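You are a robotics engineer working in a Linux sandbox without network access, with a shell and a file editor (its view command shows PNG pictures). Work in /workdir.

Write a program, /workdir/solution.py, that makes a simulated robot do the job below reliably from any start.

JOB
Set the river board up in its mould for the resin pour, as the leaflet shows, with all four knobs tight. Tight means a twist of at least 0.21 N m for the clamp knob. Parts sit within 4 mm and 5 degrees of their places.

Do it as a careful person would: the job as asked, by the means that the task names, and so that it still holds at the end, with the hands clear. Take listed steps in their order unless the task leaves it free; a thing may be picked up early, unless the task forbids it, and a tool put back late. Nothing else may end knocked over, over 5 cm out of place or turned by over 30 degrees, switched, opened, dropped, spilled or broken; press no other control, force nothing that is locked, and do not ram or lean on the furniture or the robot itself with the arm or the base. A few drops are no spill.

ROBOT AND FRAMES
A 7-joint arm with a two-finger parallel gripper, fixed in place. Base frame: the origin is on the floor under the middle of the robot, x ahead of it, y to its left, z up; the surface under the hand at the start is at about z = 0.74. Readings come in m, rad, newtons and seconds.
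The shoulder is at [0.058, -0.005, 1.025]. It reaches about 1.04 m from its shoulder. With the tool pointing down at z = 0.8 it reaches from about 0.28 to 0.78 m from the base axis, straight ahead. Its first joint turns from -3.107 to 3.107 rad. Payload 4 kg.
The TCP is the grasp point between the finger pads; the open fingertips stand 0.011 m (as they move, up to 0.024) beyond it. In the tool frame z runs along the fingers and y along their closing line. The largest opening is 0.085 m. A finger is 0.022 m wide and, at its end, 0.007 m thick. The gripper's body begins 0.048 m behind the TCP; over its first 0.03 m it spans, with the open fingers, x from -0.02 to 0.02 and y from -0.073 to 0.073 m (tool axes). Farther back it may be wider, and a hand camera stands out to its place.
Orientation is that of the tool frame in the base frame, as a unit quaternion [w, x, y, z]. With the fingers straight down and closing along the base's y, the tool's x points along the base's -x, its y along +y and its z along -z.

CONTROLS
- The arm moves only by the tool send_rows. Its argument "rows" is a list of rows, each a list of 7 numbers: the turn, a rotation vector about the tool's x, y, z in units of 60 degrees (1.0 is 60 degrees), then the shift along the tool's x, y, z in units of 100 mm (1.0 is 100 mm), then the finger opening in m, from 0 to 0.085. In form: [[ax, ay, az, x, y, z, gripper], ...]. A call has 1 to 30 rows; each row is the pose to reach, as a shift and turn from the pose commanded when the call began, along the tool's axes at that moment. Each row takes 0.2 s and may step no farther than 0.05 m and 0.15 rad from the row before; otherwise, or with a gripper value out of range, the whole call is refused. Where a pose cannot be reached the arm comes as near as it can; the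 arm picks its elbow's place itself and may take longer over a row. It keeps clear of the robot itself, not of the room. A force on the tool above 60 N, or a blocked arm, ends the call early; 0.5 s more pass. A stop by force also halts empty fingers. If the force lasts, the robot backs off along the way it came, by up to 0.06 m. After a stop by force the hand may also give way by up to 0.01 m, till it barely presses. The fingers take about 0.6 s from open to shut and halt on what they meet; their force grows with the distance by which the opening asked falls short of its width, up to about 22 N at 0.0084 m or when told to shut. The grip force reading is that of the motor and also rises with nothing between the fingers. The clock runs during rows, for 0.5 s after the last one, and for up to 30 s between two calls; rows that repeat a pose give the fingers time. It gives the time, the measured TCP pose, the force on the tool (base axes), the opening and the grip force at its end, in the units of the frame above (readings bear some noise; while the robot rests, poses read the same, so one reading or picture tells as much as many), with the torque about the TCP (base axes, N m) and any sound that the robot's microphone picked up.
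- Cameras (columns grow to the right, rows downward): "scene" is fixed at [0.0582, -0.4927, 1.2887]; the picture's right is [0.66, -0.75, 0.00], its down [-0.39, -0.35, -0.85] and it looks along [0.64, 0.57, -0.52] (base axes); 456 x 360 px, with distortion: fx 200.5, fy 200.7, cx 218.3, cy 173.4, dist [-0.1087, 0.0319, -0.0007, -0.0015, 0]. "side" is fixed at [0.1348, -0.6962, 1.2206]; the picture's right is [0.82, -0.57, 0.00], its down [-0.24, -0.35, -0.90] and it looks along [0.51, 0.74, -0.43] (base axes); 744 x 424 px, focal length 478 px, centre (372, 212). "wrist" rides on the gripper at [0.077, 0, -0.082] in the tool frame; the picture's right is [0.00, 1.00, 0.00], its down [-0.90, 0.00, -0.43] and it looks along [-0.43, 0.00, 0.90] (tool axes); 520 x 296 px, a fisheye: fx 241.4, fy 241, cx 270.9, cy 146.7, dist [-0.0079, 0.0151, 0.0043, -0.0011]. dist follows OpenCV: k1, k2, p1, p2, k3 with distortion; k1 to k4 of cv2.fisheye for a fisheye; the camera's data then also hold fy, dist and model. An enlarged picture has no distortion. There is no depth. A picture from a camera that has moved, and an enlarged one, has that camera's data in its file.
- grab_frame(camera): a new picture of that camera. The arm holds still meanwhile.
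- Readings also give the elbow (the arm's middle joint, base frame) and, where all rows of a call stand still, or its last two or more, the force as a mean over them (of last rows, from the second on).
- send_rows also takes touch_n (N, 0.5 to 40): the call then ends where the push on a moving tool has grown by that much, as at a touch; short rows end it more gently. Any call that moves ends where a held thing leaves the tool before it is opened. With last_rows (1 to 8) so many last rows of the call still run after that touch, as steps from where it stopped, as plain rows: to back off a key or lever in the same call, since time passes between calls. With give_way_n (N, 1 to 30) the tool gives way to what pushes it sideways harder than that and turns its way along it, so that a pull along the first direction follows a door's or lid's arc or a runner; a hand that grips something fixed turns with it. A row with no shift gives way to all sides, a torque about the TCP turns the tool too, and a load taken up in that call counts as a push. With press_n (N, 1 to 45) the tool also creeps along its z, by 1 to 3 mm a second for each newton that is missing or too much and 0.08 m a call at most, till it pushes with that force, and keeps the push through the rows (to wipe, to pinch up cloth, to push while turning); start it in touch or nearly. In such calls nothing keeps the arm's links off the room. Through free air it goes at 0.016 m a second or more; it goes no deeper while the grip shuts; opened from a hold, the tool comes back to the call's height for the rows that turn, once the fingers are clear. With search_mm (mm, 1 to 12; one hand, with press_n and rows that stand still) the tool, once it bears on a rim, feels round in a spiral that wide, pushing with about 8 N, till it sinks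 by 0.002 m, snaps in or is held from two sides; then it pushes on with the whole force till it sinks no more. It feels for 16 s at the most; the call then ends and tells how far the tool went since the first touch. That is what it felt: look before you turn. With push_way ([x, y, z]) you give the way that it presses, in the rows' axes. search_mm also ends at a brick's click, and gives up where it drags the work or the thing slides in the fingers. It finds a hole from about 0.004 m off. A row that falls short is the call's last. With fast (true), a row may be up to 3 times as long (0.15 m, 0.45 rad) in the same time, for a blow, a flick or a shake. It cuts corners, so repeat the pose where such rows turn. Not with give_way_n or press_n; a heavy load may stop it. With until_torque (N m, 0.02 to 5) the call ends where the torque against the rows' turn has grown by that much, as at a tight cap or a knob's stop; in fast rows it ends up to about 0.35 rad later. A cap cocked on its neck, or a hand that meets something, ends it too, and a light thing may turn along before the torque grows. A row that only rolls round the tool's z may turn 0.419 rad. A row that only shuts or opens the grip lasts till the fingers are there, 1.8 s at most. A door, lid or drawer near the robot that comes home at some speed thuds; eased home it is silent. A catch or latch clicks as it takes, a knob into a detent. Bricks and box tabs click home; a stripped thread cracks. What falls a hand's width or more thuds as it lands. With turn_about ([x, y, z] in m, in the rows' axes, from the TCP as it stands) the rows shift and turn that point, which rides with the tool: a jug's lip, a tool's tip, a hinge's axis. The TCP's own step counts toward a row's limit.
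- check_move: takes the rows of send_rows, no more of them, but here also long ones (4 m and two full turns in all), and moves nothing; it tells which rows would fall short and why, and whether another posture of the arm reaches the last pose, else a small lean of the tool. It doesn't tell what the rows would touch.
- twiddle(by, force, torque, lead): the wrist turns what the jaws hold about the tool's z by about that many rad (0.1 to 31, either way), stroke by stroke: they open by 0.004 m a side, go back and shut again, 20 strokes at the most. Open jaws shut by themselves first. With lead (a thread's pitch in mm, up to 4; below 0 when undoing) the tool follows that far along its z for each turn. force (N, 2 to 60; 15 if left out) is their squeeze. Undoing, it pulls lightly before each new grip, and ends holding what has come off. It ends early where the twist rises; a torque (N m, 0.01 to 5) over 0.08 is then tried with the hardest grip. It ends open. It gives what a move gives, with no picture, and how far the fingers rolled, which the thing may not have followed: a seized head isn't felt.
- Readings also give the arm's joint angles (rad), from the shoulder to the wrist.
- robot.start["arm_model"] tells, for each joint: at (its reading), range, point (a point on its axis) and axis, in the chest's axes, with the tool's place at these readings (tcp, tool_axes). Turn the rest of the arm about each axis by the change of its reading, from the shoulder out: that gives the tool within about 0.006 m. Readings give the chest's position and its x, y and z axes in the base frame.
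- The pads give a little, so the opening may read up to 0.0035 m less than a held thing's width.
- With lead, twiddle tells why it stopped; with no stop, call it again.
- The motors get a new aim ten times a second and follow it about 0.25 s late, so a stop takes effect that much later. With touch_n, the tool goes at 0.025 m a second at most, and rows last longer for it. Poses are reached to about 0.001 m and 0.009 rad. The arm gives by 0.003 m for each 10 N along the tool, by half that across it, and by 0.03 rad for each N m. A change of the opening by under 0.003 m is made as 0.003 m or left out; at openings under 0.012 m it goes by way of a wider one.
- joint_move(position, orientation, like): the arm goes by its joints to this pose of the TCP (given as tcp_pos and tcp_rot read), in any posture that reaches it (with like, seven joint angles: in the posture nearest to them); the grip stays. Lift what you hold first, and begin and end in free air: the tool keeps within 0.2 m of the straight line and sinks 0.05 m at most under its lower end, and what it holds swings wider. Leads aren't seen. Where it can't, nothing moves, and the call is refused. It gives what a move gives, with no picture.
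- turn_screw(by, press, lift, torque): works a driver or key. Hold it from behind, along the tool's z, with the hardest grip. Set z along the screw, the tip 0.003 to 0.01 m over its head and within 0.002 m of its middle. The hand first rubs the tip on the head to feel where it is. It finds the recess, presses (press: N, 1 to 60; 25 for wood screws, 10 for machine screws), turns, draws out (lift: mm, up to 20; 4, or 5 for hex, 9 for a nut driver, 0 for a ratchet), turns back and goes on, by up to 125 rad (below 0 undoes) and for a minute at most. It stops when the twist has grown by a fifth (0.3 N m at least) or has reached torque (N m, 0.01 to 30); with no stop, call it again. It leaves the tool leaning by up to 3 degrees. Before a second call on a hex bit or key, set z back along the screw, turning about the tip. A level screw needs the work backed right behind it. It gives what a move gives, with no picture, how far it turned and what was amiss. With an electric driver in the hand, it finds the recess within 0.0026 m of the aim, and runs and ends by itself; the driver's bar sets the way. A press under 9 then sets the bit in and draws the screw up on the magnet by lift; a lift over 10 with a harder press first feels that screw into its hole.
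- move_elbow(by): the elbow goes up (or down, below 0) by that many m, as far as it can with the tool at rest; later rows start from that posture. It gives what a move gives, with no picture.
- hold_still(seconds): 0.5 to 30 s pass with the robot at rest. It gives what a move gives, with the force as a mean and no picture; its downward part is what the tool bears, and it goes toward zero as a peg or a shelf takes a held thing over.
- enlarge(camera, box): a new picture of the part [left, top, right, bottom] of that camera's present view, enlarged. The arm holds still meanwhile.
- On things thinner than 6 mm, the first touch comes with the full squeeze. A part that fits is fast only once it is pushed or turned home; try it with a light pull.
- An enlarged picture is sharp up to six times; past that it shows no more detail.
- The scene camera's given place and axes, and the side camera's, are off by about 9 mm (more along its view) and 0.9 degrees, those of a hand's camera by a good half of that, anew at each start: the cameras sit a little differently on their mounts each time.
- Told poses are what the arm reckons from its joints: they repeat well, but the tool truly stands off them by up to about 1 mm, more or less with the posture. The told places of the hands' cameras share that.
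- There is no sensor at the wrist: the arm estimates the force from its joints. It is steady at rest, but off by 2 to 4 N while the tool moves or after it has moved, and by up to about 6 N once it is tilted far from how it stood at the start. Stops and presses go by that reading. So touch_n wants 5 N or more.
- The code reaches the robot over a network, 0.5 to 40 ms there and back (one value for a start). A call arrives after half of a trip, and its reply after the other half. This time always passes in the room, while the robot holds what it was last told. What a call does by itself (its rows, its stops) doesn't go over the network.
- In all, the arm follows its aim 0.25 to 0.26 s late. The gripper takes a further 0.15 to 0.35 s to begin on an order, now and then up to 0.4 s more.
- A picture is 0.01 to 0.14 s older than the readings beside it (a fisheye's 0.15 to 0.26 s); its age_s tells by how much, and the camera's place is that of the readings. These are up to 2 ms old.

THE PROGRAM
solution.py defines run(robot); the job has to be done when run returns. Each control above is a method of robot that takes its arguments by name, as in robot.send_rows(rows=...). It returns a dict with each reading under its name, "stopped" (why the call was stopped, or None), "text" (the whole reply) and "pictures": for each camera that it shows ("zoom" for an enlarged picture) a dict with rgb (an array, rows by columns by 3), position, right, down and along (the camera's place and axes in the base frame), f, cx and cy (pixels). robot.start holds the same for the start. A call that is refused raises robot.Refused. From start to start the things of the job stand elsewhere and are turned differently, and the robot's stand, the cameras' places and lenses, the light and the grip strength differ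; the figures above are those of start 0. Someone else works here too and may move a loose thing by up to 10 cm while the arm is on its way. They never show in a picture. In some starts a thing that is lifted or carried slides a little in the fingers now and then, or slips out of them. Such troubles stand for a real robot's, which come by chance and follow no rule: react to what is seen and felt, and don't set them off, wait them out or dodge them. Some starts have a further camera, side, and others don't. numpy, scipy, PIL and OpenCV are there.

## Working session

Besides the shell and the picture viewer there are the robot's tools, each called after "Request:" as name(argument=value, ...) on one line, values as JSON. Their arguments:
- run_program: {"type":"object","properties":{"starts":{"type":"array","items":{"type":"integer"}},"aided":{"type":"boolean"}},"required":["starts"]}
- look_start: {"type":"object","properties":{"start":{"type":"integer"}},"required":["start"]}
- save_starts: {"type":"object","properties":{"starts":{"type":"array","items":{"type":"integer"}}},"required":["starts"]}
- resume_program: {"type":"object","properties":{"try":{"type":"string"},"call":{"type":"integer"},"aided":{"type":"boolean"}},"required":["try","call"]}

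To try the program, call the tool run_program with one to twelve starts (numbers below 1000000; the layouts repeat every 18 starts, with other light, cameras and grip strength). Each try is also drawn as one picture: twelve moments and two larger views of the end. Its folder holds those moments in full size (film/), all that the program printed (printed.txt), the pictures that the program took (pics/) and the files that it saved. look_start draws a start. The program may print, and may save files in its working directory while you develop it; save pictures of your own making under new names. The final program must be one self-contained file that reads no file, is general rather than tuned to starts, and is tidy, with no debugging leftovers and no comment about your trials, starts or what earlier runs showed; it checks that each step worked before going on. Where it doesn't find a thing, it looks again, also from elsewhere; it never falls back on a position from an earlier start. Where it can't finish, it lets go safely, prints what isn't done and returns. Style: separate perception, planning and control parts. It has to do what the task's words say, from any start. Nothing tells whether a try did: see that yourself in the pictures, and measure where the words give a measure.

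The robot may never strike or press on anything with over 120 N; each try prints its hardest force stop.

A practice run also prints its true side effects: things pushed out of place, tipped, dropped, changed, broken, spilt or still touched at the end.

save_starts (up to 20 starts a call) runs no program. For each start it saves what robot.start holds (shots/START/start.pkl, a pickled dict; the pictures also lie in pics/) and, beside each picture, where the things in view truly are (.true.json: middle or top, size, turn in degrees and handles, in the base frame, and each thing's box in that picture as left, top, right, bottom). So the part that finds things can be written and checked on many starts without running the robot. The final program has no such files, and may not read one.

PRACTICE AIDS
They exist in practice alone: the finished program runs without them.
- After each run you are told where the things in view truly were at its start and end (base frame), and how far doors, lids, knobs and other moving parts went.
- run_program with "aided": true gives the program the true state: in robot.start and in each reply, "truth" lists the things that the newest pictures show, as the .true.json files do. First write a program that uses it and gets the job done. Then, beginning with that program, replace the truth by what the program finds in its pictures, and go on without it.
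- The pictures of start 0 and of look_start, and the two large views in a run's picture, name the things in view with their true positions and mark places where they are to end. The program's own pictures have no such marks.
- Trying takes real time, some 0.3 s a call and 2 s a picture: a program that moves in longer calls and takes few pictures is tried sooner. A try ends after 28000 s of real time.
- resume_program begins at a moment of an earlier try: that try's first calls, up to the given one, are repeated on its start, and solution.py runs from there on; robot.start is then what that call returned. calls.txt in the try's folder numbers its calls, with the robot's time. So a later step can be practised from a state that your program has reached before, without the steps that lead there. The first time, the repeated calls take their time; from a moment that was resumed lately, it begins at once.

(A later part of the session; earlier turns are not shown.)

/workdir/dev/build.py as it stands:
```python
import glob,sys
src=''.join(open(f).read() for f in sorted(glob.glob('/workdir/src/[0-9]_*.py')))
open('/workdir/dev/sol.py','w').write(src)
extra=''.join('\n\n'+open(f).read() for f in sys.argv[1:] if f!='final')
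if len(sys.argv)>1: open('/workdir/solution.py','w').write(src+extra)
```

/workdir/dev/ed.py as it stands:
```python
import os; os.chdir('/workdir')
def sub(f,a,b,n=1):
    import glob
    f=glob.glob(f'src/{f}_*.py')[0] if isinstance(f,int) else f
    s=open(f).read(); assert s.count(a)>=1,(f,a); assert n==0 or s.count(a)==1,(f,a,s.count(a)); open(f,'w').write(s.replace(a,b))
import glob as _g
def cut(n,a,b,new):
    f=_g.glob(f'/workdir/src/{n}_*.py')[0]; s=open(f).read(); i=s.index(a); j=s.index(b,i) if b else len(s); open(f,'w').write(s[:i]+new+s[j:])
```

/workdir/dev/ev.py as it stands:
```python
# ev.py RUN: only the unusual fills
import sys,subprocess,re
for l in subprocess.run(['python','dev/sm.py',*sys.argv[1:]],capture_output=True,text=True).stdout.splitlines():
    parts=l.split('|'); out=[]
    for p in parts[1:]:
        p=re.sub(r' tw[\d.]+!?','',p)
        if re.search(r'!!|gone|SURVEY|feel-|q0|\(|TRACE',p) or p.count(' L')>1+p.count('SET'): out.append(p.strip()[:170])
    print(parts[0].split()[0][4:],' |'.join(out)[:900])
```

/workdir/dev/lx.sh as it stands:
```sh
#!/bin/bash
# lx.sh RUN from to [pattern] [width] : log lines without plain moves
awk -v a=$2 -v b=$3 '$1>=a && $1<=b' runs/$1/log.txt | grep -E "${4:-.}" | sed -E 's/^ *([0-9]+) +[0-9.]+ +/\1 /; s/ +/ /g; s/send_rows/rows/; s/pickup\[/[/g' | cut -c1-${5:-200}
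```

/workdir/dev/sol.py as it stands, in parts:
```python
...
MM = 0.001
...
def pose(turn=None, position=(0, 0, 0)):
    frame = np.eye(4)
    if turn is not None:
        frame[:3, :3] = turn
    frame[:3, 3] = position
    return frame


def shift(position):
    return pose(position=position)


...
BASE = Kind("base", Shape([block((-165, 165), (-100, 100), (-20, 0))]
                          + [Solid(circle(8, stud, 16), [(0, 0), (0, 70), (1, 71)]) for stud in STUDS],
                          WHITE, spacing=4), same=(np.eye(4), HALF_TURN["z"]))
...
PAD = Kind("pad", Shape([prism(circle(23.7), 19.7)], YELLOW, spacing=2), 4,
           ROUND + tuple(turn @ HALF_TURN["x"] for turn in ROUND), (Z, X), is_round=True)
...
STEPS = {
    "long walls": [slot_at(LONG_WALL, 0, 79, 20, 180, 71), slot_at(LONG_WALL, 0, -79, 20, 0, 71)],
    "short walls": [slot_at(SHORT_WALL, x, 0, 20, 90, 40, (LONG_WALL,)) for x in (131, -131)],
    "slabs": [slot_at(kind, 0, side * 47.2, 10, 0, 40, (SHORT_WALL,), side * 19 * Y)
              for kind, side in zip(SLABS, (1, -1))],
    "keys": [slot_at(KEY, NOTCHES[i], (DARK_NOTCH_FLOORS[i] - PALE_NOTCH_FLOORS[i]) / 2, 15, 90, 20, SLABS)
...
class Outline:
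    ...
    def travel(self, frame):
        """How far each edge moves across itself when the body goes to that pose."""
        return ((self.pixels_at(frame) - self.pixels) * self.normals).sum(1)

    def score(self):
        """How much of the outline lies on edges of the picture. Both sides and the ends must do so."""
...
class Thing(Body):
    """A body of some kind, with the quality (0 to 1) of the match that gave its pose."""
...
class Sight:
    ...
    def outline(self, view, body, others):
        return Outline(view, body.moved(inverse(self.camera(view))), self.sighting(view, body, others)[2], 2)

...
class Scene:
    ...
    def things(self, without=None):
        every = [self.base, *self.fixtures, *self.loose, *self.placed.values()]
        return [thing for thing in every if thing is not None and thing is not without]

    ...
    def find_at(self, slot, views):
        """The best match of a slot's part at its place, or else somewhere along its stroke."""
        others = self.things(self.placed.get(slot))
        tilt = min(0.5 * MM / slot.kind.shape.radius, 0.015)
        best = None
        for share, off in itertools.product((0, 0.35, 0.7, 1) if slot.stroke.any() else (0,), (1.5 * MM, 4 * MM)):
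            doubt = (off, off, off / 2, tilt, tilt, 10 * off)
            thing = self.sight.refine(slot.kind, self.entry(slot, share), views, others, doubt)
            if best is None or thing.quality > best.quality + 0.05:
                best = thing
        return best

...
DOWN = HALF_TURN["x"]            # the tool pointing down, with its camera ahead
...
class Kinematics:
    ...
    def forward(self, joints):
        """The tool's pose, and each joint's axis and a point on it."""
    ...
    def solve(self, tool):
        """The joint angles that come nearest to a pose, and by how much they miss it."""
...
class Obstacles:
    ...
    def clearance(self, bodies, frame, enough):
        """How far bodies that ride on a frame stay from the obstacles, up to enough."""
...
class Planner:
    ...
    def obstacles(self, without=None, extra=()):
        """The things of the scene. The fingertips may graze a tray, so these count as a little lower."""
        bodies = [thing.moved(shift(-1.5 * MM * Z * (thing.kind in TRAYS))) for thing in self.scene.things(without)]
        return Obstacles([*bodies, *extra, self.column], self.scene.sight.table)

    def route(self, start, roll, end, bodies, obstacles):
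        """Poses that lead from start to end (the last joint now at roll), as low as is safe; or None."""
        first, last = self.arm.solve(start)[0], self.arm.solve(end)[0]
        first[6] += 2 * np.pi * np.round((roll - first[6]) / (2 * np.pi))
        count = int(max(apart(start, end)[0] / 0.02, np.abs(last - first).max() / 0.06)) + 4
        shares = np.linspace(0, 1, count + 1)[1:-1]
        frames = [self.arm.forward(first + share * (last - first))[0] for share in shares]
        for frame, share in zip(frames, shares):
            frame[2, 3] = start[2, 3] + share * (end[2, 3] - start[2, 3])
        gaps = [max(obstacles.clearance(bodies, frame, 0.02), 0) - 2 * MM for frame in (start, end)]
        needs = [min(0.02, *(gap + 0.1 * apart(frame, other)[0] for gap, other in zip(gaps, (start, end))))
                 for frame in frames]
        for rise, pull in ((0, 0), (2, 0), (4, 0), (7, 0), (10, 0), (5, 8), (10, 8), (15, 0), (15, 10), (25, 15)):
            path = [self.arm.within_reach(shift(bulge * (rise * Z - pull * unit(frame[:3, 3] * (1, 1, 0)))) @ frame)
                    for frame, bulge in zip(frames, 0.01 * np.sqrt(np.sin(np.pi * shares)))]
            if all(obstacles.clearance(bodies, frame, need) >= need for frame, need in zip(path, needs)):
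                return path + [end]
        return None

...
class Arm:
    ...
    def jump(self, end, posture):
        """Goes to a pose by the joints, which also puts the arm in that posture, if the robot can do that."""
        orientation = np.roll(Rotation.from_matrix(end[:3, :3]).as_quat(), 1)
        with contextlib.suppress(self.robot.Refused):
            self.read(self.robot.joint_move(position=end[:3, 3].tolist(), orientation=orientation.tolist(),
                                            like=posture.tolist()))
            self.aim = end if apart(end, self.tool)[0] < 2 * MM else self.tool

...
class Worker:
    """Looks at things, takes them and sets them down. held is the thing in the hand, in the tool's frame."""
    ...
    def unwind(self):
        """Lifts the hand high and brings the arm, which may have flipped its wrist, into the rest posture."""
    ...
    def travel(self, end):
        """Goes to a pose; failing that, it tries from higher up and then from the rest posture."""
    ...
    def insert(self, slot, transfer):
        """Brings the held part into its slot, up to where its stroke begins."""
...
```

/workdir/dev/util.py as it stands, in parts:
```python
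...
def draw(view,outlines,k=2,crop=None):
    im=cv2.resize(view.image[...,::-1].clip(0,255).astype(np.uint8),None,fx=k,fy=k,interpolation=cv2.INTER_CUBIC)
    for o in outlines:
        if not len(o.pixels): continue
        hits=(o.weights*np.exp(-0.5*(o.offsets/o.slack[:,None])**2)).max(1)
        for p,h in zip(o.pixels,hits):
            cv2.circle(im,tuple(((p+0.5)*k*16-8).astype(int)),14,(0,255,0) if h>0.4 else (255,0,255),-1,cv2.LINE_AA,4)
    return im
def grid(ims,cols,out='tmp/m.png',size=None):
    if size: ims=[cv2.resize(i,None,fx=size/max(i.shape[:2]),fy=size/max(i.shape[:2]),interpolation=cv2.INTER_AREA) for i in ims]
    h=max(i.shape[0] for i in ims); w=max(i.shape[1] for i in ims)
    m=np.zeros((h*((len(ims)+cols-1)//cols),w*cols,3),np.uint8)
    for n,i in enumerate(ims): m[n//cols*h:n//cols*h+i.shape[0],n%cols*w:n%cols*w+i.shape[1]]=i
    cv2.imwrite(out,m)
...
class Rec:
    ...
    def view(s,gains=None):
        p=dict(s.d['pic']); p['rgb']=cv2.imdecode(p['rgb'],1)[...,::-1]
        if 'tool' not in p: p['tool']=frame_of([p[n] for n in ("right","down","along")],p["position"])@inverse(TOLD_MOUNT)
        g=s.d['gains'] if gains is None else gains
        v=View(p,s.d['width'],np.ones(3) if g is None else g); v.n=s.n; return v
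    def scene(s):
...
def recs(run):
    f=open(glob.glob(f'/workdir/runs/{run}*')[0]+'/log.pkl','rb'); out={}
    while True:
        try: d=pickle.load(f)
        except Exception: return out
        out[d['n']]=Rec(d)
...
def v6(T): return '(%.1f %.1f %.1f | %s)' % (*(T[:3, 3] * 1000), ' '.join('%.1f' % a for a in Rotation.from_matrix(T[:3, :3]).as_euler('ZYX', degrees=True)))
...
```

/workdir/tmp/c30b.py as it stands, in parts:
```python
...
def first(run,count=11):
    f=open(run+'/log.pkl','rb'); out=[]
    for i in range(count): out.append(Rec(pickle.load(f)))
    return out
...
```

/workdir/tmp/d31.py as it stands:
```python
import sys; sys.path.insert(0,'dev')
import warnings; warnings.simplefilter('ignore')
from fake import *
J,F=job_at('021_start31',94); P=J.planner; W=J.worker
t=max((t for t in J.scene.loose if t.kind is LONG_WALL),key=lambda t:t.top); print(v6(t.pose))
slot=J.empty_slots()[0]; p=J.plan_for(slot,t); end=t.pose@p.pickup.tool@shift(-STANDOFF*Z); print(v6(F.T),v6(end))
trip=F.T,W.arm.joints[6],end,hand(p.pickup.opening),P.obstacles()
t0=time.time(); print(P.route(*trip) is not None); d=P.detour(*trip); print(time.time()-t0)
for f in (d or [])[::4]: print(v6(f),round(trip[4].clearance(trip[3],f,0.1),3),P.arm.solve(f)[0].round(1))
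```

View /workdir/tmp/m.png

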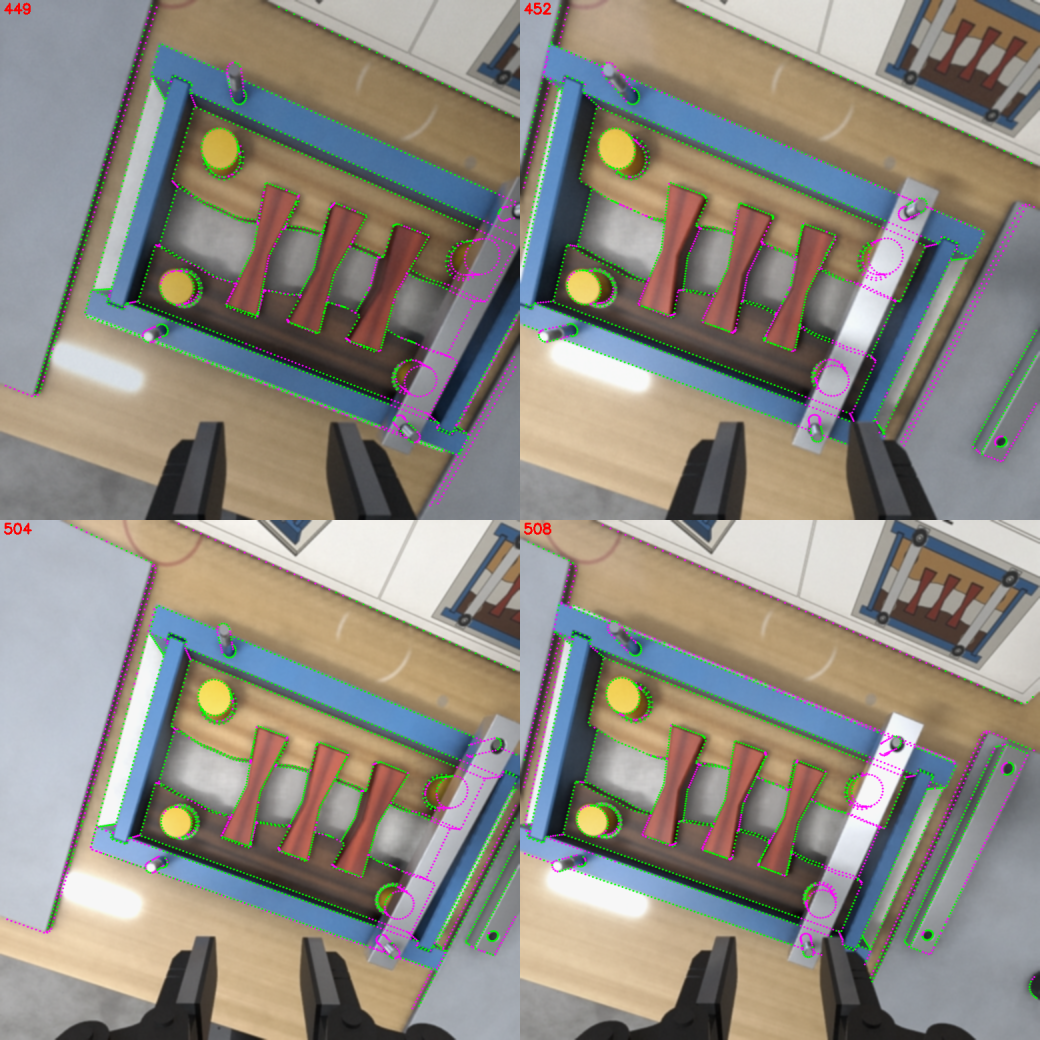

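```bash
cd /workdir; dev/lx.sh 018_start22 300 430 '(find_at)' 150; cat > tmp/p22.py <<'E'
import sys; sys.path.insert(0,'dev')
from util import *
R=recs('018_start22'); ns=sorted(R); sc=R[min(x for x in ns if x>452)].scene(); V=[R[449].view(),R[452].view()]
ims=[]
for s in STEPS['pads'][1::2]:
    t=sc.placed[s]; f=sc.find_at(s,V); print(v6(sc.base.pose@s.pose),v6(t.pose),v6(f.pose),f.quality,[sc.sight.outline(v,t,sc.things()).score() for v in V])
    for v in V:
        for x in (t,f):
            o=sc.sight.outline(v,x,sc.things(t)); c=(o.pixels.mean(0)*5).astype(int); ims.append(draw(v,[o],5)[c[1]-150:c[1]+150,max(c[0]-150,0):c[0]+150])
grid(ims,4)
E
python tmp/p22.py
```

```text
327 < find_at slot pad[95. 47.] -> pad(580.1 84.6 790.6 | -90.0 -1.2 -0.2)q0.76 
355 < find_at slot pad[-95. 47.] -> pad(577.5 275.2 790.3 | -90.0 0.8 0.6)q0.80 
383 < find_at slot pad[ 95. -47.] -> pad(485.3 83.4 790.3 | -89.9 -2.0 -0.1)q0.76 
411 < find_at slot pad[-95. -47.] -> pad(483.5 273.4 789.9 | -89.9 -3.3 -2.3)q0.62 
423 < find_at slot pad[-95. -47.] -> pad(483.7 273.1 791.1 | -89.9 -3.2 -2.3)q0.64 
(577.4 274.3 789.9 | -90.0 0.0 -0.0) (577.5 275.2 789.9 | -90.0 -0.0 -0.0) (577.6 275.3 789.8 | -90.0 0.9 0.9) 0.809291584816114 [np.float64(0.7967296509529435), np.float64(0.7523757646308741)]
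(483.0 274.2 789.9 | -90.0 0.0 -0.0) (483.7 273.1 790.0 | -90.0 -0.0 -0.0) (483.5 273.2 789.9 | -89.9 -3.3 -2.3) 0.6241634783543291 [np.float64(0.36835055502860237), np.float64(0.45535032440847173)]
```

View /workdir/tmp/m.png

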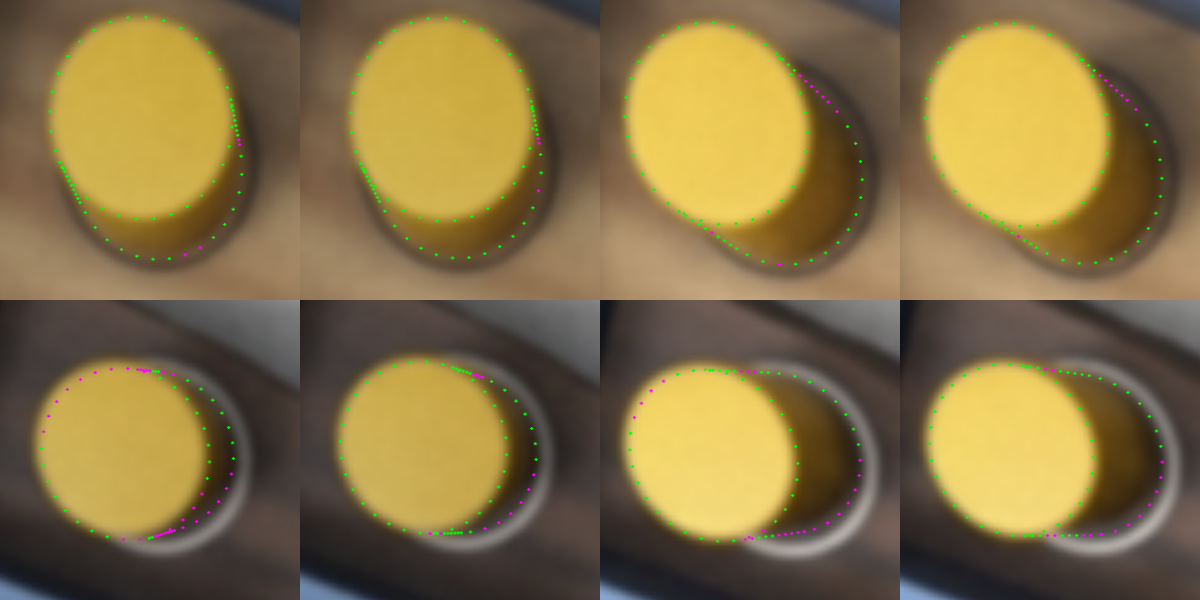

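```bash
cd /workdir; python - <<'E'
import sys; sys.path.insert(0,'dev')
from ed import *
sub(4,"tilt = min(0.5 * MM / slot.kind.shape.radius, 0.015)","tilt = 0.002 if slot.kind is PAD else min(0.5 * MM / slot.kind.shape.radius, 0.015)")
sub(5,'''            if all(obstacles.clearance(bodies, frame, need) >= need for frame, need in zip(path, needs)):
                return path + [end]''','''            if (all(obstacles.clearance(bodies, frame, need) >= need for frame, need in zip(path, needs))
                    and all(self.arm.solve(frame)[0][5] < most_bend for frame in path[::3])):
                return path + [end]''')
sub(5,'''        for rise, pull in ((0, 0), (2, 0)''','''        most_bend = max(self.arm.limits[5, 1], first[5]) + 0.02
        for rise, pull in ((0, 0), (2, 0)''')
E
python tmp/p22.py | cut -c1-200; python tmp/d31.py; dev/lx.sh 021_start49 150 215 '(<|>|!|joint|moved|rows)' 130 | grep -v "^[0-9]* < in_hand" | head -60
```

```text
(577.4 274.3 789.9 | -90.0 0.0 -0.0) (577.5 275.2 789.9 | -90.0 -0.0 -0.0) (577.6 275.3 789.8 | -90.0 0.1 0.1) 0.775820349176123 [np.float64(0.7967296509529435), np.float64(0.7523757646308741)]
(483.0 274.2 789.9 | -90.0 0.0 -0.0) (483.7 273.1 790.0 | -90.0 -0.0 -0.0) (483.9 273.8 789.9 | -89.8 -0.1 -0.0) 0.6020641716404471 [np.float64(0.36835055502860237), np.float64(0.45535032440847173)]
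(480.4 -320.1 890.4 | 125.9 -89.8 84.1)
(410.2 -316.4 1108.5 | -36.9 -12.0 180.0) (522.8 -295.5 939.4 | 29.8 45.0 179.8)
False
0.17877936363220215
(420.6 -303.0 1109.1 | -35.1 -11.3 -180.0) 0.059 [-0.7  0.2  0.   1.4 -0.   1.3  0.1]
(457.0 -246.1 1111.7 | -27.8 -8.7 -179.8) 0.066 [-0.6  0.3  0.   1.4 -0.   1.4  0.1]
(484.3 -185.1 1114.3 | -20.6 -6.0 -179.7) 0.1 [-0.4  0.3  0.   1.3 -0.   1.4  0.1]
(502.1 -121.3 1116.8 | -13.4 -3.3 -179.8) 0.1 [-0.3  0.3  0.   1.3 -0.   1.5  0. ]
(510.2 -56.3 1119.4 | -6.2 -0.7 -179.9) 0.1 [-0.1  0.3  0.   1.2 -0.   1.6  0. ]
(524.6 -83.2 1091.5 | 0.9 5.6 175.6) 0.1 [-0.1  0.5  0.   1.1  0.1  1.6  0.1]
(536.0 -140.6 1053.5 | 7.5 14.6 171.9) 0.1 [-0.2  0.6  0.   1.   0.2  1.7  0.3]
(539.3 -196.2 1015.4 | 13.8 24.7 171.0) 0.08 [-0.2  0.8  0.   0.9  0.3  1.8  0.5]
(534.7 -248.3 977.4 | 20.8 35.1 173.3) 0.041 [-0.2  0.9  0.   0.8  0.5  1.8  0.7]
(522.8 -295.5 939.4 | 29.8 45.0 179.8) 0.013 [-0.3  1.1  0.   0.7  0.6  1.9  0.8]
151 . rows 2 (413.7 -115.1 929.8 | -11.5 -12.3 -179.6) w28.4 F [-0.2 1.1 -1.4] q [0.2 2.1 0.6 0.3] 
153 < transfer short wall(479.7 -87.5 766.6 | -0.1 0.0 -0.2)q0.61 -> transfer[[(0.0 0.0 19.4 | 0.0 0.0 180.0) w12.0 b25 o34.0 c0.0
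153 > pick [short wall(479.7 -87.5 766.6 | -0.1 0.0 -0.2)q0.61 [(0.0 0.0 19.4 | 0.0 0.0 180.0) w12.0 b25 o34.0 c0.02] [v150 v153]]
154 . rows 1 (413.9 -114.9 929.9 | -11.6 -12.3 -179.8) w34.4 F [-0.1 1.2 -1.1] q [0.2 2.1 0.6 0.3] 
155 . rows 4 (478.9 -86.8 836.3 | -0.2 -0.2 179.8) w34.4 F [-1.2 0.2 1.1] q [0.2 1.9 0.7 0.3] 
158 . rows 1 (479.3 -87.0 819.3 | -0.2 -0.2 179.8) w34.4 F [-0.3 -0.6 1.2] q [0.2 1.9 0.7 0.3] 
159 . rows 9 {'touch_n': 8} (479.7 -87.1 786.0 | -0.2 -0.1 179.9) w34.4 F [-2.2 0.1 0.1] q [0.1 1.9 0.6 0.3] 
160 . rows 1 (479.6 -87.0 786.1 | -0.2 -0.6 179.7) w12.0 F [-1.9 0.2 -0.3] q [0.1 1.9 0.6 0.3] 
161 . rows 5 (479.7 -87.3 839.2 | -0.2 -0.6 179.7) w12.0 F [ 0.2 -0.3 0.1] q [0.2 1.9 0.7 0.3] 
161 > insert [slot short wall[131. 0.] transfer[[(0.0 0.0 19.4 | 0.0 0.0 180.0) w12.0 b25 o34.0 c0.02] goal(438.9 99.7 779.6 | 0.6
162 . rows 7 (438.0 129.4 882.9 | 0.8 -0.7 180.0) w12.0 F [ 1.8 -0.5 -0.6] q [ 0.2 1.9 0.8 -0.2] 
164 moved -2.3 -0.9 0.8 0.1 -23.0 1.2 0.57
165 . rows 4 (432.0 99.5 883.2 | 1.4 -23.7 179.9) w12.0 F [ 0.1 -0.2 -0.8] q [ 0.4 2.4 0.2 -0.5] 
165 > lower [(432.5 98.9 799.2 | 1.7 -23.5 179.6) 0.0400] 
166 . rows 3 (431.9 99.0 843.4 | 1.3 -23.7 180.0) w12.0 F [-0.7 -0.6 -3.1] q [ 0.4 2.4 -0. -0.5] 
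167 . rows 16 {'touch_n': 10} (432.7 99.3 840.8 | 1.4 -23.5 179.8) w12.0 F [ 0.2 -1. 0.4] q [ 0.4 2.4 -0. -0.5] stopped in row 5: 
167 < lower -> 0.0416 
168 . rows 2 {'press_n': 10, 'search_mm': 3} (431.8 98.6 837.1 | -1.0 -23.5 179.6) w12.0 F [ 0.8 -2.7 8.4] q [ 0.4 2.4 -0. -0.5] c
170 moved 0.0 -0.2 0.1 -0.0 0.0 0.2 0.59
171 . rows 4 (430.1 98.4 878.6 | -0.1 -23.7 179.8) w12.0 F [ 0.1 1.1 -1.4] q [ 0.5 2.4 0.2 -0.5] 
172 . rows 1 (429.3 128.9 882.2 | 2.7 -23.5 179.6) w12.0 F [-1.2 0.1 -1.2] q [ 0.5 2.3 0.2 -0.5] 
174 moved 0.1 -0.1 0.1 -0.0 0.0 0.2 0.57
175 . rows 1 (429.8 98.6 882.3 | 2.6 -23.6 179.8) w12.0 F [-1. 0.8 -0.6] q [ 0.4 2.4 0.2 -0.4] 
175 > lower [(431.6 98.4 799.4 | 2.1 -23.4 179.5) 0.0400] 
176 . rows 3 (430.5 98.7 843.4 | 2.6 -23.6 179.7) w12.0 F [-1.9 -1.3 -0.3] q [ 0.3 2.4 -0. -0.4] 
177 . rows 2 (430.4 98.7 843.4 | 2.6 -23.6 179.7) w12.0 F [-1.9 -1.3 -0.4] q [ 0.3 2.4 -0. -0.4] 
178 . rows 16 {'touch_n': 10} (431.6 98.4 836.7 | 2.6 -23.3 179.9) w12.0 F [ 0.2 -0.9 -0.7] q [ 0.3 2.4 -0. -0.4] stopped in row 6
178 < lower -> 0.0373 
179 . rows 2 {'press_n': 10, 'search_mm': 3} (434.3 98.5 835.2 | 4.4 -23.8 179.7) w12.0 F [ 1.1 -0.6 6.3] q [ 0.3 2.4 -0.1 -0.3] c
181 moved -0.0 0.1 0.1 0.0 0.0 -0.1 0.53
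182 . rows 4 (433.6 98.3 879.7 | 5.1 -23.5 179.2) w12.0 F [ 0.4 1.1 -2.1] q [ 0.4 2.4 0.2 -0.3] 
183 . rows 1 (429.7 128.0 879.2 | 2.3 -23.1 179.1) w12.0 F [ 1.1 -0.1 -1.7] q [ 0.5 2.3 0.2 -0.5] 
185 moved 2.2 -0.3 0.4 -0.1 -7.2 0.5 0.69
186 . rows 2 (425.9 98.0 877.6 | 2.8 -30.4 179.0) w12.0 F [0.8 0.2 0.1] q [ 0.7 2.5 -0.1 -0.5] 
186 > lower [(427.3 98.2 797.7 | 1.9 -30.6 179.3) 0.0400] 
187 . rows 3 (428.7 98.8 841.8 | 2.2 -30.3 179.4) w12.0 F [1.7 0.2 5.9] q [ 0.3 2.5 -0.3 -0. ] 
188 . rows 2 (427.7 98.2 842.0 | 2.1 -30.6 179.4) w12.0 F [3.2 1.6 6.5] q [ 0. 2.5 -0.3 0.3] 
189 . rows 16 {'touch_n': 10} (429.5 97.7 834.7 | 2.2 -31.1 178.8) w12.0 F [ 1. -0.7 -0.6] q [-0.4 2.5 -0.5 0.5] stopped in row 6:
189 < lower -> 0.0370 
190 . rows 2 {'press_n': 10, 'search_mm': 3} (429.7 95.0 834.9 | 7.2 -31.4 179.1) w12.0 F [-2.4 -0.4 7. ] q [-0.4 2.5 -0.5 0.5] cl
192 moved 0.0 0.0 0.0 0.0 0.0 0.0 0.69
193 . rows 4 (430.1 94.3 878.3 | 6.3 -30.7 178.9) w12.0 F [0.5 0.5 1.3] q [-0.6 2.5 -0.3 1. ] 
193 > unwind [] 
194 . rows 2 {'touch_n': 15} (431.2 94.2 927.8 | 6.3 -30.6 178.9) w12.0 F [ 1.1 -0.9 0.5] q [-0.7 2.4 -0.3 1.8] 
195 . rows 5 {'touch_n': 15} (433.2 94.9 1116.5 | 5.8 0.5 179.9) w12.0 F [-0.6 -1.2 -0.8] q [-1.2 1.4 -1.6 2.6] 
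196 > recover [] 
196 > put_aside [] 
196 > set_down [(480.0 -340.0 759.0 | 0.0 0.0 0.0) 0.0220] 
196 > unwind [] 
197 . rows 2 {'touch_n': 15} (432.9 95.0 1166.7 | 5.8 0.4 179.8) w12.0 F [1.2 0.7 0.3] q [-1.3 1.2 -1.8 2.6] 
198 > recover [] 
198 > put_aside [] 
198 > set_down [(480.0 -340.0 759.0 | 0.0 0.0 0.0) 0.0220] 
198 > unwind [] 
199 . rows 2 {'touch_n': 15} (433.0 94.9 1217.1 | 5.8 0.5 179.9) w12.0 F [-0.1 -1.6 -0.7] q [-1.3 1.1 -1.9 2.6] 
200 > recover [] 
200 > put_aside [] 
200 > set_down [(480.0 -340.0 759.0 | 0.0 0.0 0.0) 0.0220] 
200 > unwind [] 
201 . rows 2 {'touch_n': 15} (433.2 94.9 1261.5 | 5.8 0.6 -180.0) w12.0 F [-0.4 0.7 -0.9] q [-0.6 0.8 -2. 2.9] 
```

```bash
cd /workdir; cat > tmp/flip.py <<'E'
def run(robot):
    w=Worker(robot); arm=w.arm; K=w.planner.arm
    w.scene.base=Thing(BASE.shape,shift((0.5,0.08,0.76)),BASE)
    w.unwind(); print('start',arm.joints.round(1))
    for q in ([0.3,0.45,-0.6,2.2,0.3,-0.3,1.0],[0.6,0.5,-1.2,1.4,-2.4,-1.6,2.6],[0.0,0.4,0,1.6,2.9,-1.1,-2.5],[-0.5,0.5,0.8,1.7,-2.0,-0.9,1.5]):
        first=arm.joints
        for j in np.linspace(first,q,7)[1:]: arm.jump(K.forward(j)[0],j)
        print('flipped',arm.joints.round(1),arm.tool[:3,3].round(2))
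        try: w.travel(shift((0.5,-0.1,0.95))@DOWN)
        except Setback as e: print(e)
        print(' after',arm.joints.round(1),arm.tool[:3,3].round(2))
        w.unwind()
E
python dev/build.py tmp/flip.py
```

```text
(no output)
```

Request:
run_program(starts=[12])

```text
start 12: the program ran to its end; ended at 185 s after 62 calls; force stops 0; side effects: none; picture: runs/025_start12/film.png
truly, at the start (base frame, m): mould base middle [0.497, 0.081, 0.785], turned -92.0 degrees; long mould wall middle [0.441, 0.512, 0.768], turned -2.0 degrees; short mould wall middle [0.722, -0.211, 0.76], turned 9.0 degrees; hold-down bar middle [0.51, -0.128, 0.756], turned -90.0 degrees; long mould wall middle [0.439, 0.463, 0.768], turned -2.0 degrees; short mould wall middle [0.53, -0.293, 0.768], turned -90.0 degrees; hold-down bar middle [0.51, -0.183, 0.756], turned -90.0 degrees; dark wood slab middle [0.437, 0.402, 0.758], turned -2.0 degrees; pale wood slab middle [0.416, 0.316, 0.758], turned 2.0 degrees; bow-tie key middle [0.296, -0.086, 0.76], turned 146.0 degrees; bow-tie key middle [0.339, -0.183, 0.763], turned -90.0 degrees; bow-tie key middle [0.376, -0.227, 0.763], turned -86.0 degrees; pressure pad middle [0.59, -0.352, 0.758], turned -90.0 degrees; pressure pad middle [0.535, -0.352, 0.758], turned -90.0 degrees; pressure pad middle [0.476, -0.334, 0.758], turned -87.0 degrees; pressure pad middle [0.26, -0.372, 0.752], turned -90.0 degrees
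truly, at the end (base frame, m): mould base middle [0.497, 0.081, 0.785], turned -92.0 degrees; long mould wall middle [0.441, 0.512, 0.768], turned -2.0 degrees; short mould wall middle [0.722, -0.211, 0.76], turned 9.0 degrees; hold-down bar middle [0.51, -0.128, 0.756], turned -90.0 degrees; long mould wall middle [0.439, 0.463, 0.768], turned -2.0 degrees; short mould wall middle [0.53, -0.293, 0.768], turned -90.0 degrees; hold-down bar middle [0.51, -0.183, 0.756], turned -90.0 degrees; dark wood slab middle [0.437, 0.402, 0.758], turned -2.0 degrees; pale wood slab middle [0.416, 0.316, 0.758], turned 2.0 degrees; bow-tie key middle [0.296, -0.086, 0.76], turned 146.0 degrees; bow-tie key middle [0.339, -0.183, 0.763], turned -90.0 degrees; bow-tie key middle [0.376, -0.227, 0.763], turned -86.0 degrees; pressure pad middle [0.59, -0.352, 0.758], turned -90.0 degrees; pressure pad middle [0.535, -0.352, 0.758], turned -90.0 degrees; pressure pad middle [0.476, -0.334, 0.758], turned -87.0 degrees; pressure pad middle [0.26, -0.372, 0.752], turned -90.0 degrees
start [ 0.8  0.3  0.   1.2 -0.   1.6  0. ]
flipped [ 0.3  0.4 -0.6  2.2  0.3 -0.3  1. ] [0.38 0.44 0.96]
 after [ 0.   0.4  0.4  1.6 -0.2  1.1  0.4] [ 0.5  -0.1   0.95]
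flipped [ 0.6  0.5 -1.2  1.4 -2.4 -1.6  2.6] [0.25 0.41 1.1 ]
 after [ 0.1  0.4  0.4  1.6 -0.2  1.1  0.4] [ 0.5  -0.1   0.95]
flipped [ 0.1  0.4  0.1  1.6  2.9 -1.1 -2.5] [0.53 0.07 0.98]
 after [-0.2  0.4  0.1  1.6 -0.   1.1  0.3] [ 0.5  -0.1   0.95]
flipped [-0.5  0.5  0.8  1.7 -2.  -0.9  1.5] [ 0.07 -0.58  1.16]
 after [-0.6  0.5 -0.5  1.6  0.3  1.1 -0. ] [ 0.5  -0.1   0.95]
```

```bash
cd /workdir; python dev/resume.py 021_start36 484; dev/lx.sh 021_start36 476 485 . 150 | tail -8; sed -n '483,486p' runs/021_start36/calls.txt | cut -c1-150
```

```text
482 . rows 2 (634.3 -125.3 937.0 | 38.0 -8.5 171.2) w31.2 F [ 0.5 1.3 -1. ] q [0. 1.4 0.9 0.9] 
484 review [v481 v484] bar(664.9 -88.7 751.1 | -0.9 -0.0 89.9)q0.82 gone [] 0.3s
484 < staging bar(664.9 -88.7 751.1 | -0.9 -0.0 89.9)q0.82 -> None 1.3s
484 ! fill there is no way to take the bar
484 > recover [] 
484 > fill [slot bar[-95. 0.]] 
484 > inspect [bar(664.9 -88.7 751.1 | -0.9 -0.0 89.9)q0.82 -60] 
485 . rows 17 (646.2 -42.6 935.5 | -53.4 -8.5 -171.3) w31.2 F [-0.2 1.2 -1.4] q [ 0.4 1.4 1. -0.6] 
483 673.7 s hold_still
484 673.7 s enlarge
485 679.4 s send_rows
486 680.5 s hold_still
```

Request:
resume_program(try="021_start36", call=484)

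```text
start 36: the program ran to its end; ended at 2030 s after 261 calls; force stops 0; side effects: none; picture: runs/026_start36/film.png
truly, at the start (base frame, m): mould base middle [0.651, 0.084, 0.785], turned -91.0 degrees; long mould wall middle [0.61, 0.515, 0.768], turned -1.0 degrees; short mould wall middle [0.68, -0.238, 0.768], turned -90.0 degrees; hold-down bar middle [0.66, -0.128, 0.756], turned -90.0 degrees; long mould wall middle [0.609, 0.466, 0.768], turned -1.0 degrees; short mould wall middle [0.68, -0.293, 0.768], turned -90.0 degrees; hold-down bar middle [0.66, -0.183, 0.756], turned -90.0 degrees; dark wood slab middle [0.607, 0.404, 0.758], turned -1.0 degrees; pale wood slab middle [0.605, 0.31, 0.758], turned -1.0 degrees; bow-tie key middle [0.489, -0.128, 0.763], turned -90.0 degrees; bow-tie key middle [0.489, -0.183, 0.763], turned -90.0 degrees; bow-tie key middle [0.489, -0.238, 0.763], turned -90.0 degrees; pressure pad middle [0.745, -0.328, 0.758], turned 8.0 degrees; pressure pad middle [0.685, -0.352, 0.758], turned -90.0 degrees; pressure pad middle [0.63, -0.352, 0.758], turned -90.0 degrees; pressure pad middle [0.575, -0.352, 0.758], turned -90.0 degrees
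truly, at the end (base frame, m): mould base middle [0.651, 0.084, 0.785], turned -91.0 degrees; long mould wall middle [0.572, 0.086, 0.78], turned -91.0 degrees; short mould wall middle [0.648, -0.047, 0.78], turned -91.0 degrees; hold-down bar middle [0.65, -0.011, 0.808], turned -91.0 degrees; long mould wall middle [0.73, 0.082, 0.78], turned 89.0 degrees; short mould wall middle [0.653, 0.215, 0.78], turned -91.0 degrees; hold-down bar middle [0.653, 0.179, 0.808], turned 89.0 degrees; dark wood slab middle [0.608, 0.085, 0.77], turned -91.0 degrees; pale wood slab middle [0.693, 0.083, 0.77], turned -91.0 degrees; bow-tie key middle [0.654, 0.084, 0.775], turned -91.0 degrees; bow-tie key middle [0.648, 0.132, 0.775], turned -91.0 degrees; bow-tie key middle [0.656, 0.036, 0.775], turned -91.0 degrees; pressure pad middle [0.701, 0.179, 0.79], turned 65.0 degrees; pressure pad middle [0.697, -0.012, 0.79], turned -55.0 degrees; pressure pad middle [0.602, -0.01, 0.79], turned -96.0 degrees; pressure pad middle [0.606, 0.18, 0.79], turned -59.0 degrees
The board is set up and its knobs are tight.
placed 19 clock 2030 real 2327 cpu 104
```

```bash
cd /workdir && wc -l src/*.py && ls runs | tail -20 && python dev/ev.py 026 | fold -w 220 | head -60
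```

```text
   269 src/1_geometry.py
   149 src/2_models.py
   171 src/3_vision.py
   489 src/4_sight.py
   421 src/5_planning.py
   393 src/6_control.py
   189 src/7_job.py
  2081 total
018_start32
018_start34
019_start0
020_start0
021_start21
021_start25
021_start26
021_start27
021_start30
021_start31
021_start33
021_start35
021_start36
021_start45
021_start49
021_start52
023_start12
024_start12
025_start12
026_start36
start36 484 bar gone514 gone520 h549 L17 feel+ h556 c |676 knob h693 L-1 c714 q0.55
```

```bash
cd /workdir && cat src/7_job.py
```

```text
# ======================================================================================
# Job
# ======================================================================================

TRIES_PER_SLOT = 14


class Job:
    """Fills the mould's slots in the leaflet's order."""

    def __init__(self, robot):
        self.worker = Worker(robot)
        self.scene, self.planner, self.arm = self.worker.scene, self.worker.planner, self.worker.arm
        self.setbacks = (Setback, robot.Refused)
        self.surveys, self.is_tight = 0, False

    def begin(self):
        self.scene.search_parts(self.worker.explore())

    def look_around(self):
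        """Surveys the table anew, each time from other places."""
        self.surveys += 1
        if self.surveys % 3 == 0:
            self.scene.readmit()
        views = self.worker.survey((-1) ** self.surveys * 4 * (self.surveys % 5))
        self.scene.review(views)
        self.scene.search_parts(views)

    def choose(self, kind):
        """A loose part of that kind, as measured from close by, and the views that show it.
        One that lies on the mould is in the way, so it goes first."""
        for _ in range(6):
            parts = [thing for thing in self.scene.loose if thing.kind is kind]
            if not parts:
                self.look_around()
                continue
            part = max(parts, key=lambda thing: (thing.quality + 0.3 * upward(thing)[2] - 0.2 * thing.setbacks
                                                 + self.scene.is_on_mould(thing)))
            with self.blaming(part, is_doubtful=True):
                views = self.worker.inspect(part, (0, 60, -60)[part.setbacks % 3])
            if part in self.scene.loose:
                return part, views
            self.scene.reject(part)
        raise Setback(f"no {kind.name} was found")

    @contextlib.contextmanager
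    def blaming(self, part, is_doubtful):
        """Counts a setback against a find; a doubtful one is given up after three of them."""
        try:
            yield
        except Setback:
            part.setbacks += 1
            if is_doubtful and part.setbacks >= 3:
                self.scene.reject(part)
            raise

    def plan_for(self, slot, part):
        """The next thing to do with a part: bring it to its slot, set it down more handily, or drag it free."""
        planner, up = self.planner, upward(part)
        goals, ups = [self.scene.entry(slot) @ turn for turn in slot.kind.same], (*next_rests(up), up)
        plan = ((part.setbacks % 3 == 2 and planner.drag(part, ups))
                or (up[2] > 0 and planner.transfer(part, goals, 30 * DEG, hover_height(slot)))
                or planner.staging(part, ups) or planner.drag(part, ups))
        if not plan:
            raise Setback(f"there is no way to take the {part.kind.name}")
        return plan

    def bring(self, slot):
        """Brings a part into the slot, in as many moves as that needs. Returns the part as it was left."""
        worker, scene = self.worker, self.scene
        part, views = self.choose(slot.kind)
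        for _ in range(8):
            if scene.shortfall(slot, part) is not None:
                scene.loose.remove(part)
                return part
            with self.blaming(part, is_doubtful=part.quality < GOOD):
                plan = self.plan_for(slot, part)
                if isinstance(plan, Drag):
                    worker.drag(part, plan)
                    part.setbacks = 0
                else:
                    worker.pick(part, plan.pickup, views)
            if worker.held and plan.is_final:
                worker.insert(slot, plan)
                return worker.release(plan.opening)
            if worker.held:
                part = worker.set_down(plan.goal, plan.opening)
            views = worker.inspect(part)
            if part not in scene.loose:
                part, views = self.choose(slot.kind)
        raise Setback(f"the {slot.kind.name} couldn't be turned the right way up")

    def fill(self, slot):
        """Brings a part to its slot, pushes or screws it home if it needs that, and checks it."""
        worker, scene = self.worker, self.scene
        part = self.bring(slot)
        is_there, is_fast = True, slot.kind is not KNOB
        for heading in (0, 60, -60):
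            if is_there and slot.kind is KNOB:
                is_fast = worker.screw_down(slot, part)
            elif is_there and slot.kind in SLABS:
                worker.push_home(slot, part)
            views = worker.look_at_mould(heading)
            scene.measure_guides(slot, views, [part])
            part = scene.find_at(slot, views)
            if is_fast and scene.is_home(slot, part):
                scene.claim(slot, part)
                return scene.audit(views)
            is_there = scene.shortfall(slot, part) is not None
            if not is_there and part.quality > GOOD:
                break
        scene.search_near(part.position, slot.kind, views)
        raise Setback(f"the {slot.kind.name} doesn't sit fast in its place")

    def retighten(self):
        """Goes round the knobs once more, as tightening one may ease another."""
        for slot in STEPS["knobs"]:
            if not any(self.worker.screw_down(slot, self.scene.placed[slot]) for _ in range(3)):
                raise Setback("a knob doesn't stay tight")
        self.is_tight = True

    def recover(self):
        """Empties the hand and gets it clear; looks for a part that has slipped out of it, and at what
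        that may have shifted."""
        worker, arm, scene = self.worker, self.arm, self.scene
        if worker.held and arm.width > 4 * MM:
            worker.put_aside()
        elif worker.held:
            lost, worker.held = worker.held.moved(arm.tool), None
            worker.lift(STANDOFF)
            arm.grip(MAX_OPENING)
            place = lost.position * (1, 1, 0) + scene.base.position * Z
            scene.search_near(place, lost.kind, worker.look_at(place, 0.33, (-0.05, 0.05)))
        else:
            if self.planner.obstacles().clearance(worker.bodies(), arm.aim, 0.02) < 0.02:
                arm.grip(min(arm.width + 0.01, MAX_OPENING))
                arm.go(arm.aim @ shift(-STANDOFF * Z), 0.015)
            return
        scene.audit(worker.look_at_mould())

    def empty_slots(self):
        return [slot for slot in itertools.chain(*STEPS.values()) if slot not in self.scene.placed]

    def assemble(self):
        """Works on the first empty slot until none is left. False if one of them keeps failing."""
        tries, is_troubled = collections.Counter(), False
        while self.empty_slots():
            tries[self.empty_slots()[0]] += 1
            if max(tries.values()) > TRIES_PER_SLOT:
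                return False
            try:
                if is_troubled:
                    self.recover()
                self.fill(self.empty_slots()[0])
                is_troubled = False
            except self.setbacks as setback:
                print(f"Setback: {setback}.")
                is_troubled = True
        return True

    def undone(self):
        """What is left to do, in words."""
        counts = {name: sum(slot not in self.scene.placed for slot in slots) for name, slots in STEPS.items()}
        return ([f"placing {count} of the {name}" for name, count in counts.items() if count]
                + ["tightening all four knobs"] * (not self.is_tight))

    def finish(self):
        """Lets go of what is still held and lifts the hand clear."""
        worker = self.worker
        if worker.held and self.arm.width > 4 * MM:
            worker.let_go()
        worker.held = None
        worker.lift(0.08)

    def do(self):
        try:
            self.begin()
            if self.assemble():
                self.retighten()
        except self.setbacks as setback:
            print(f"Setback: {setback}.")
        self.finish()
        print("Not done: " + "; ".join(self.undone()) if self.undone() else "The board is set up and its knobs are tight.")


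def run(robot):
    Job(robot).do()
```

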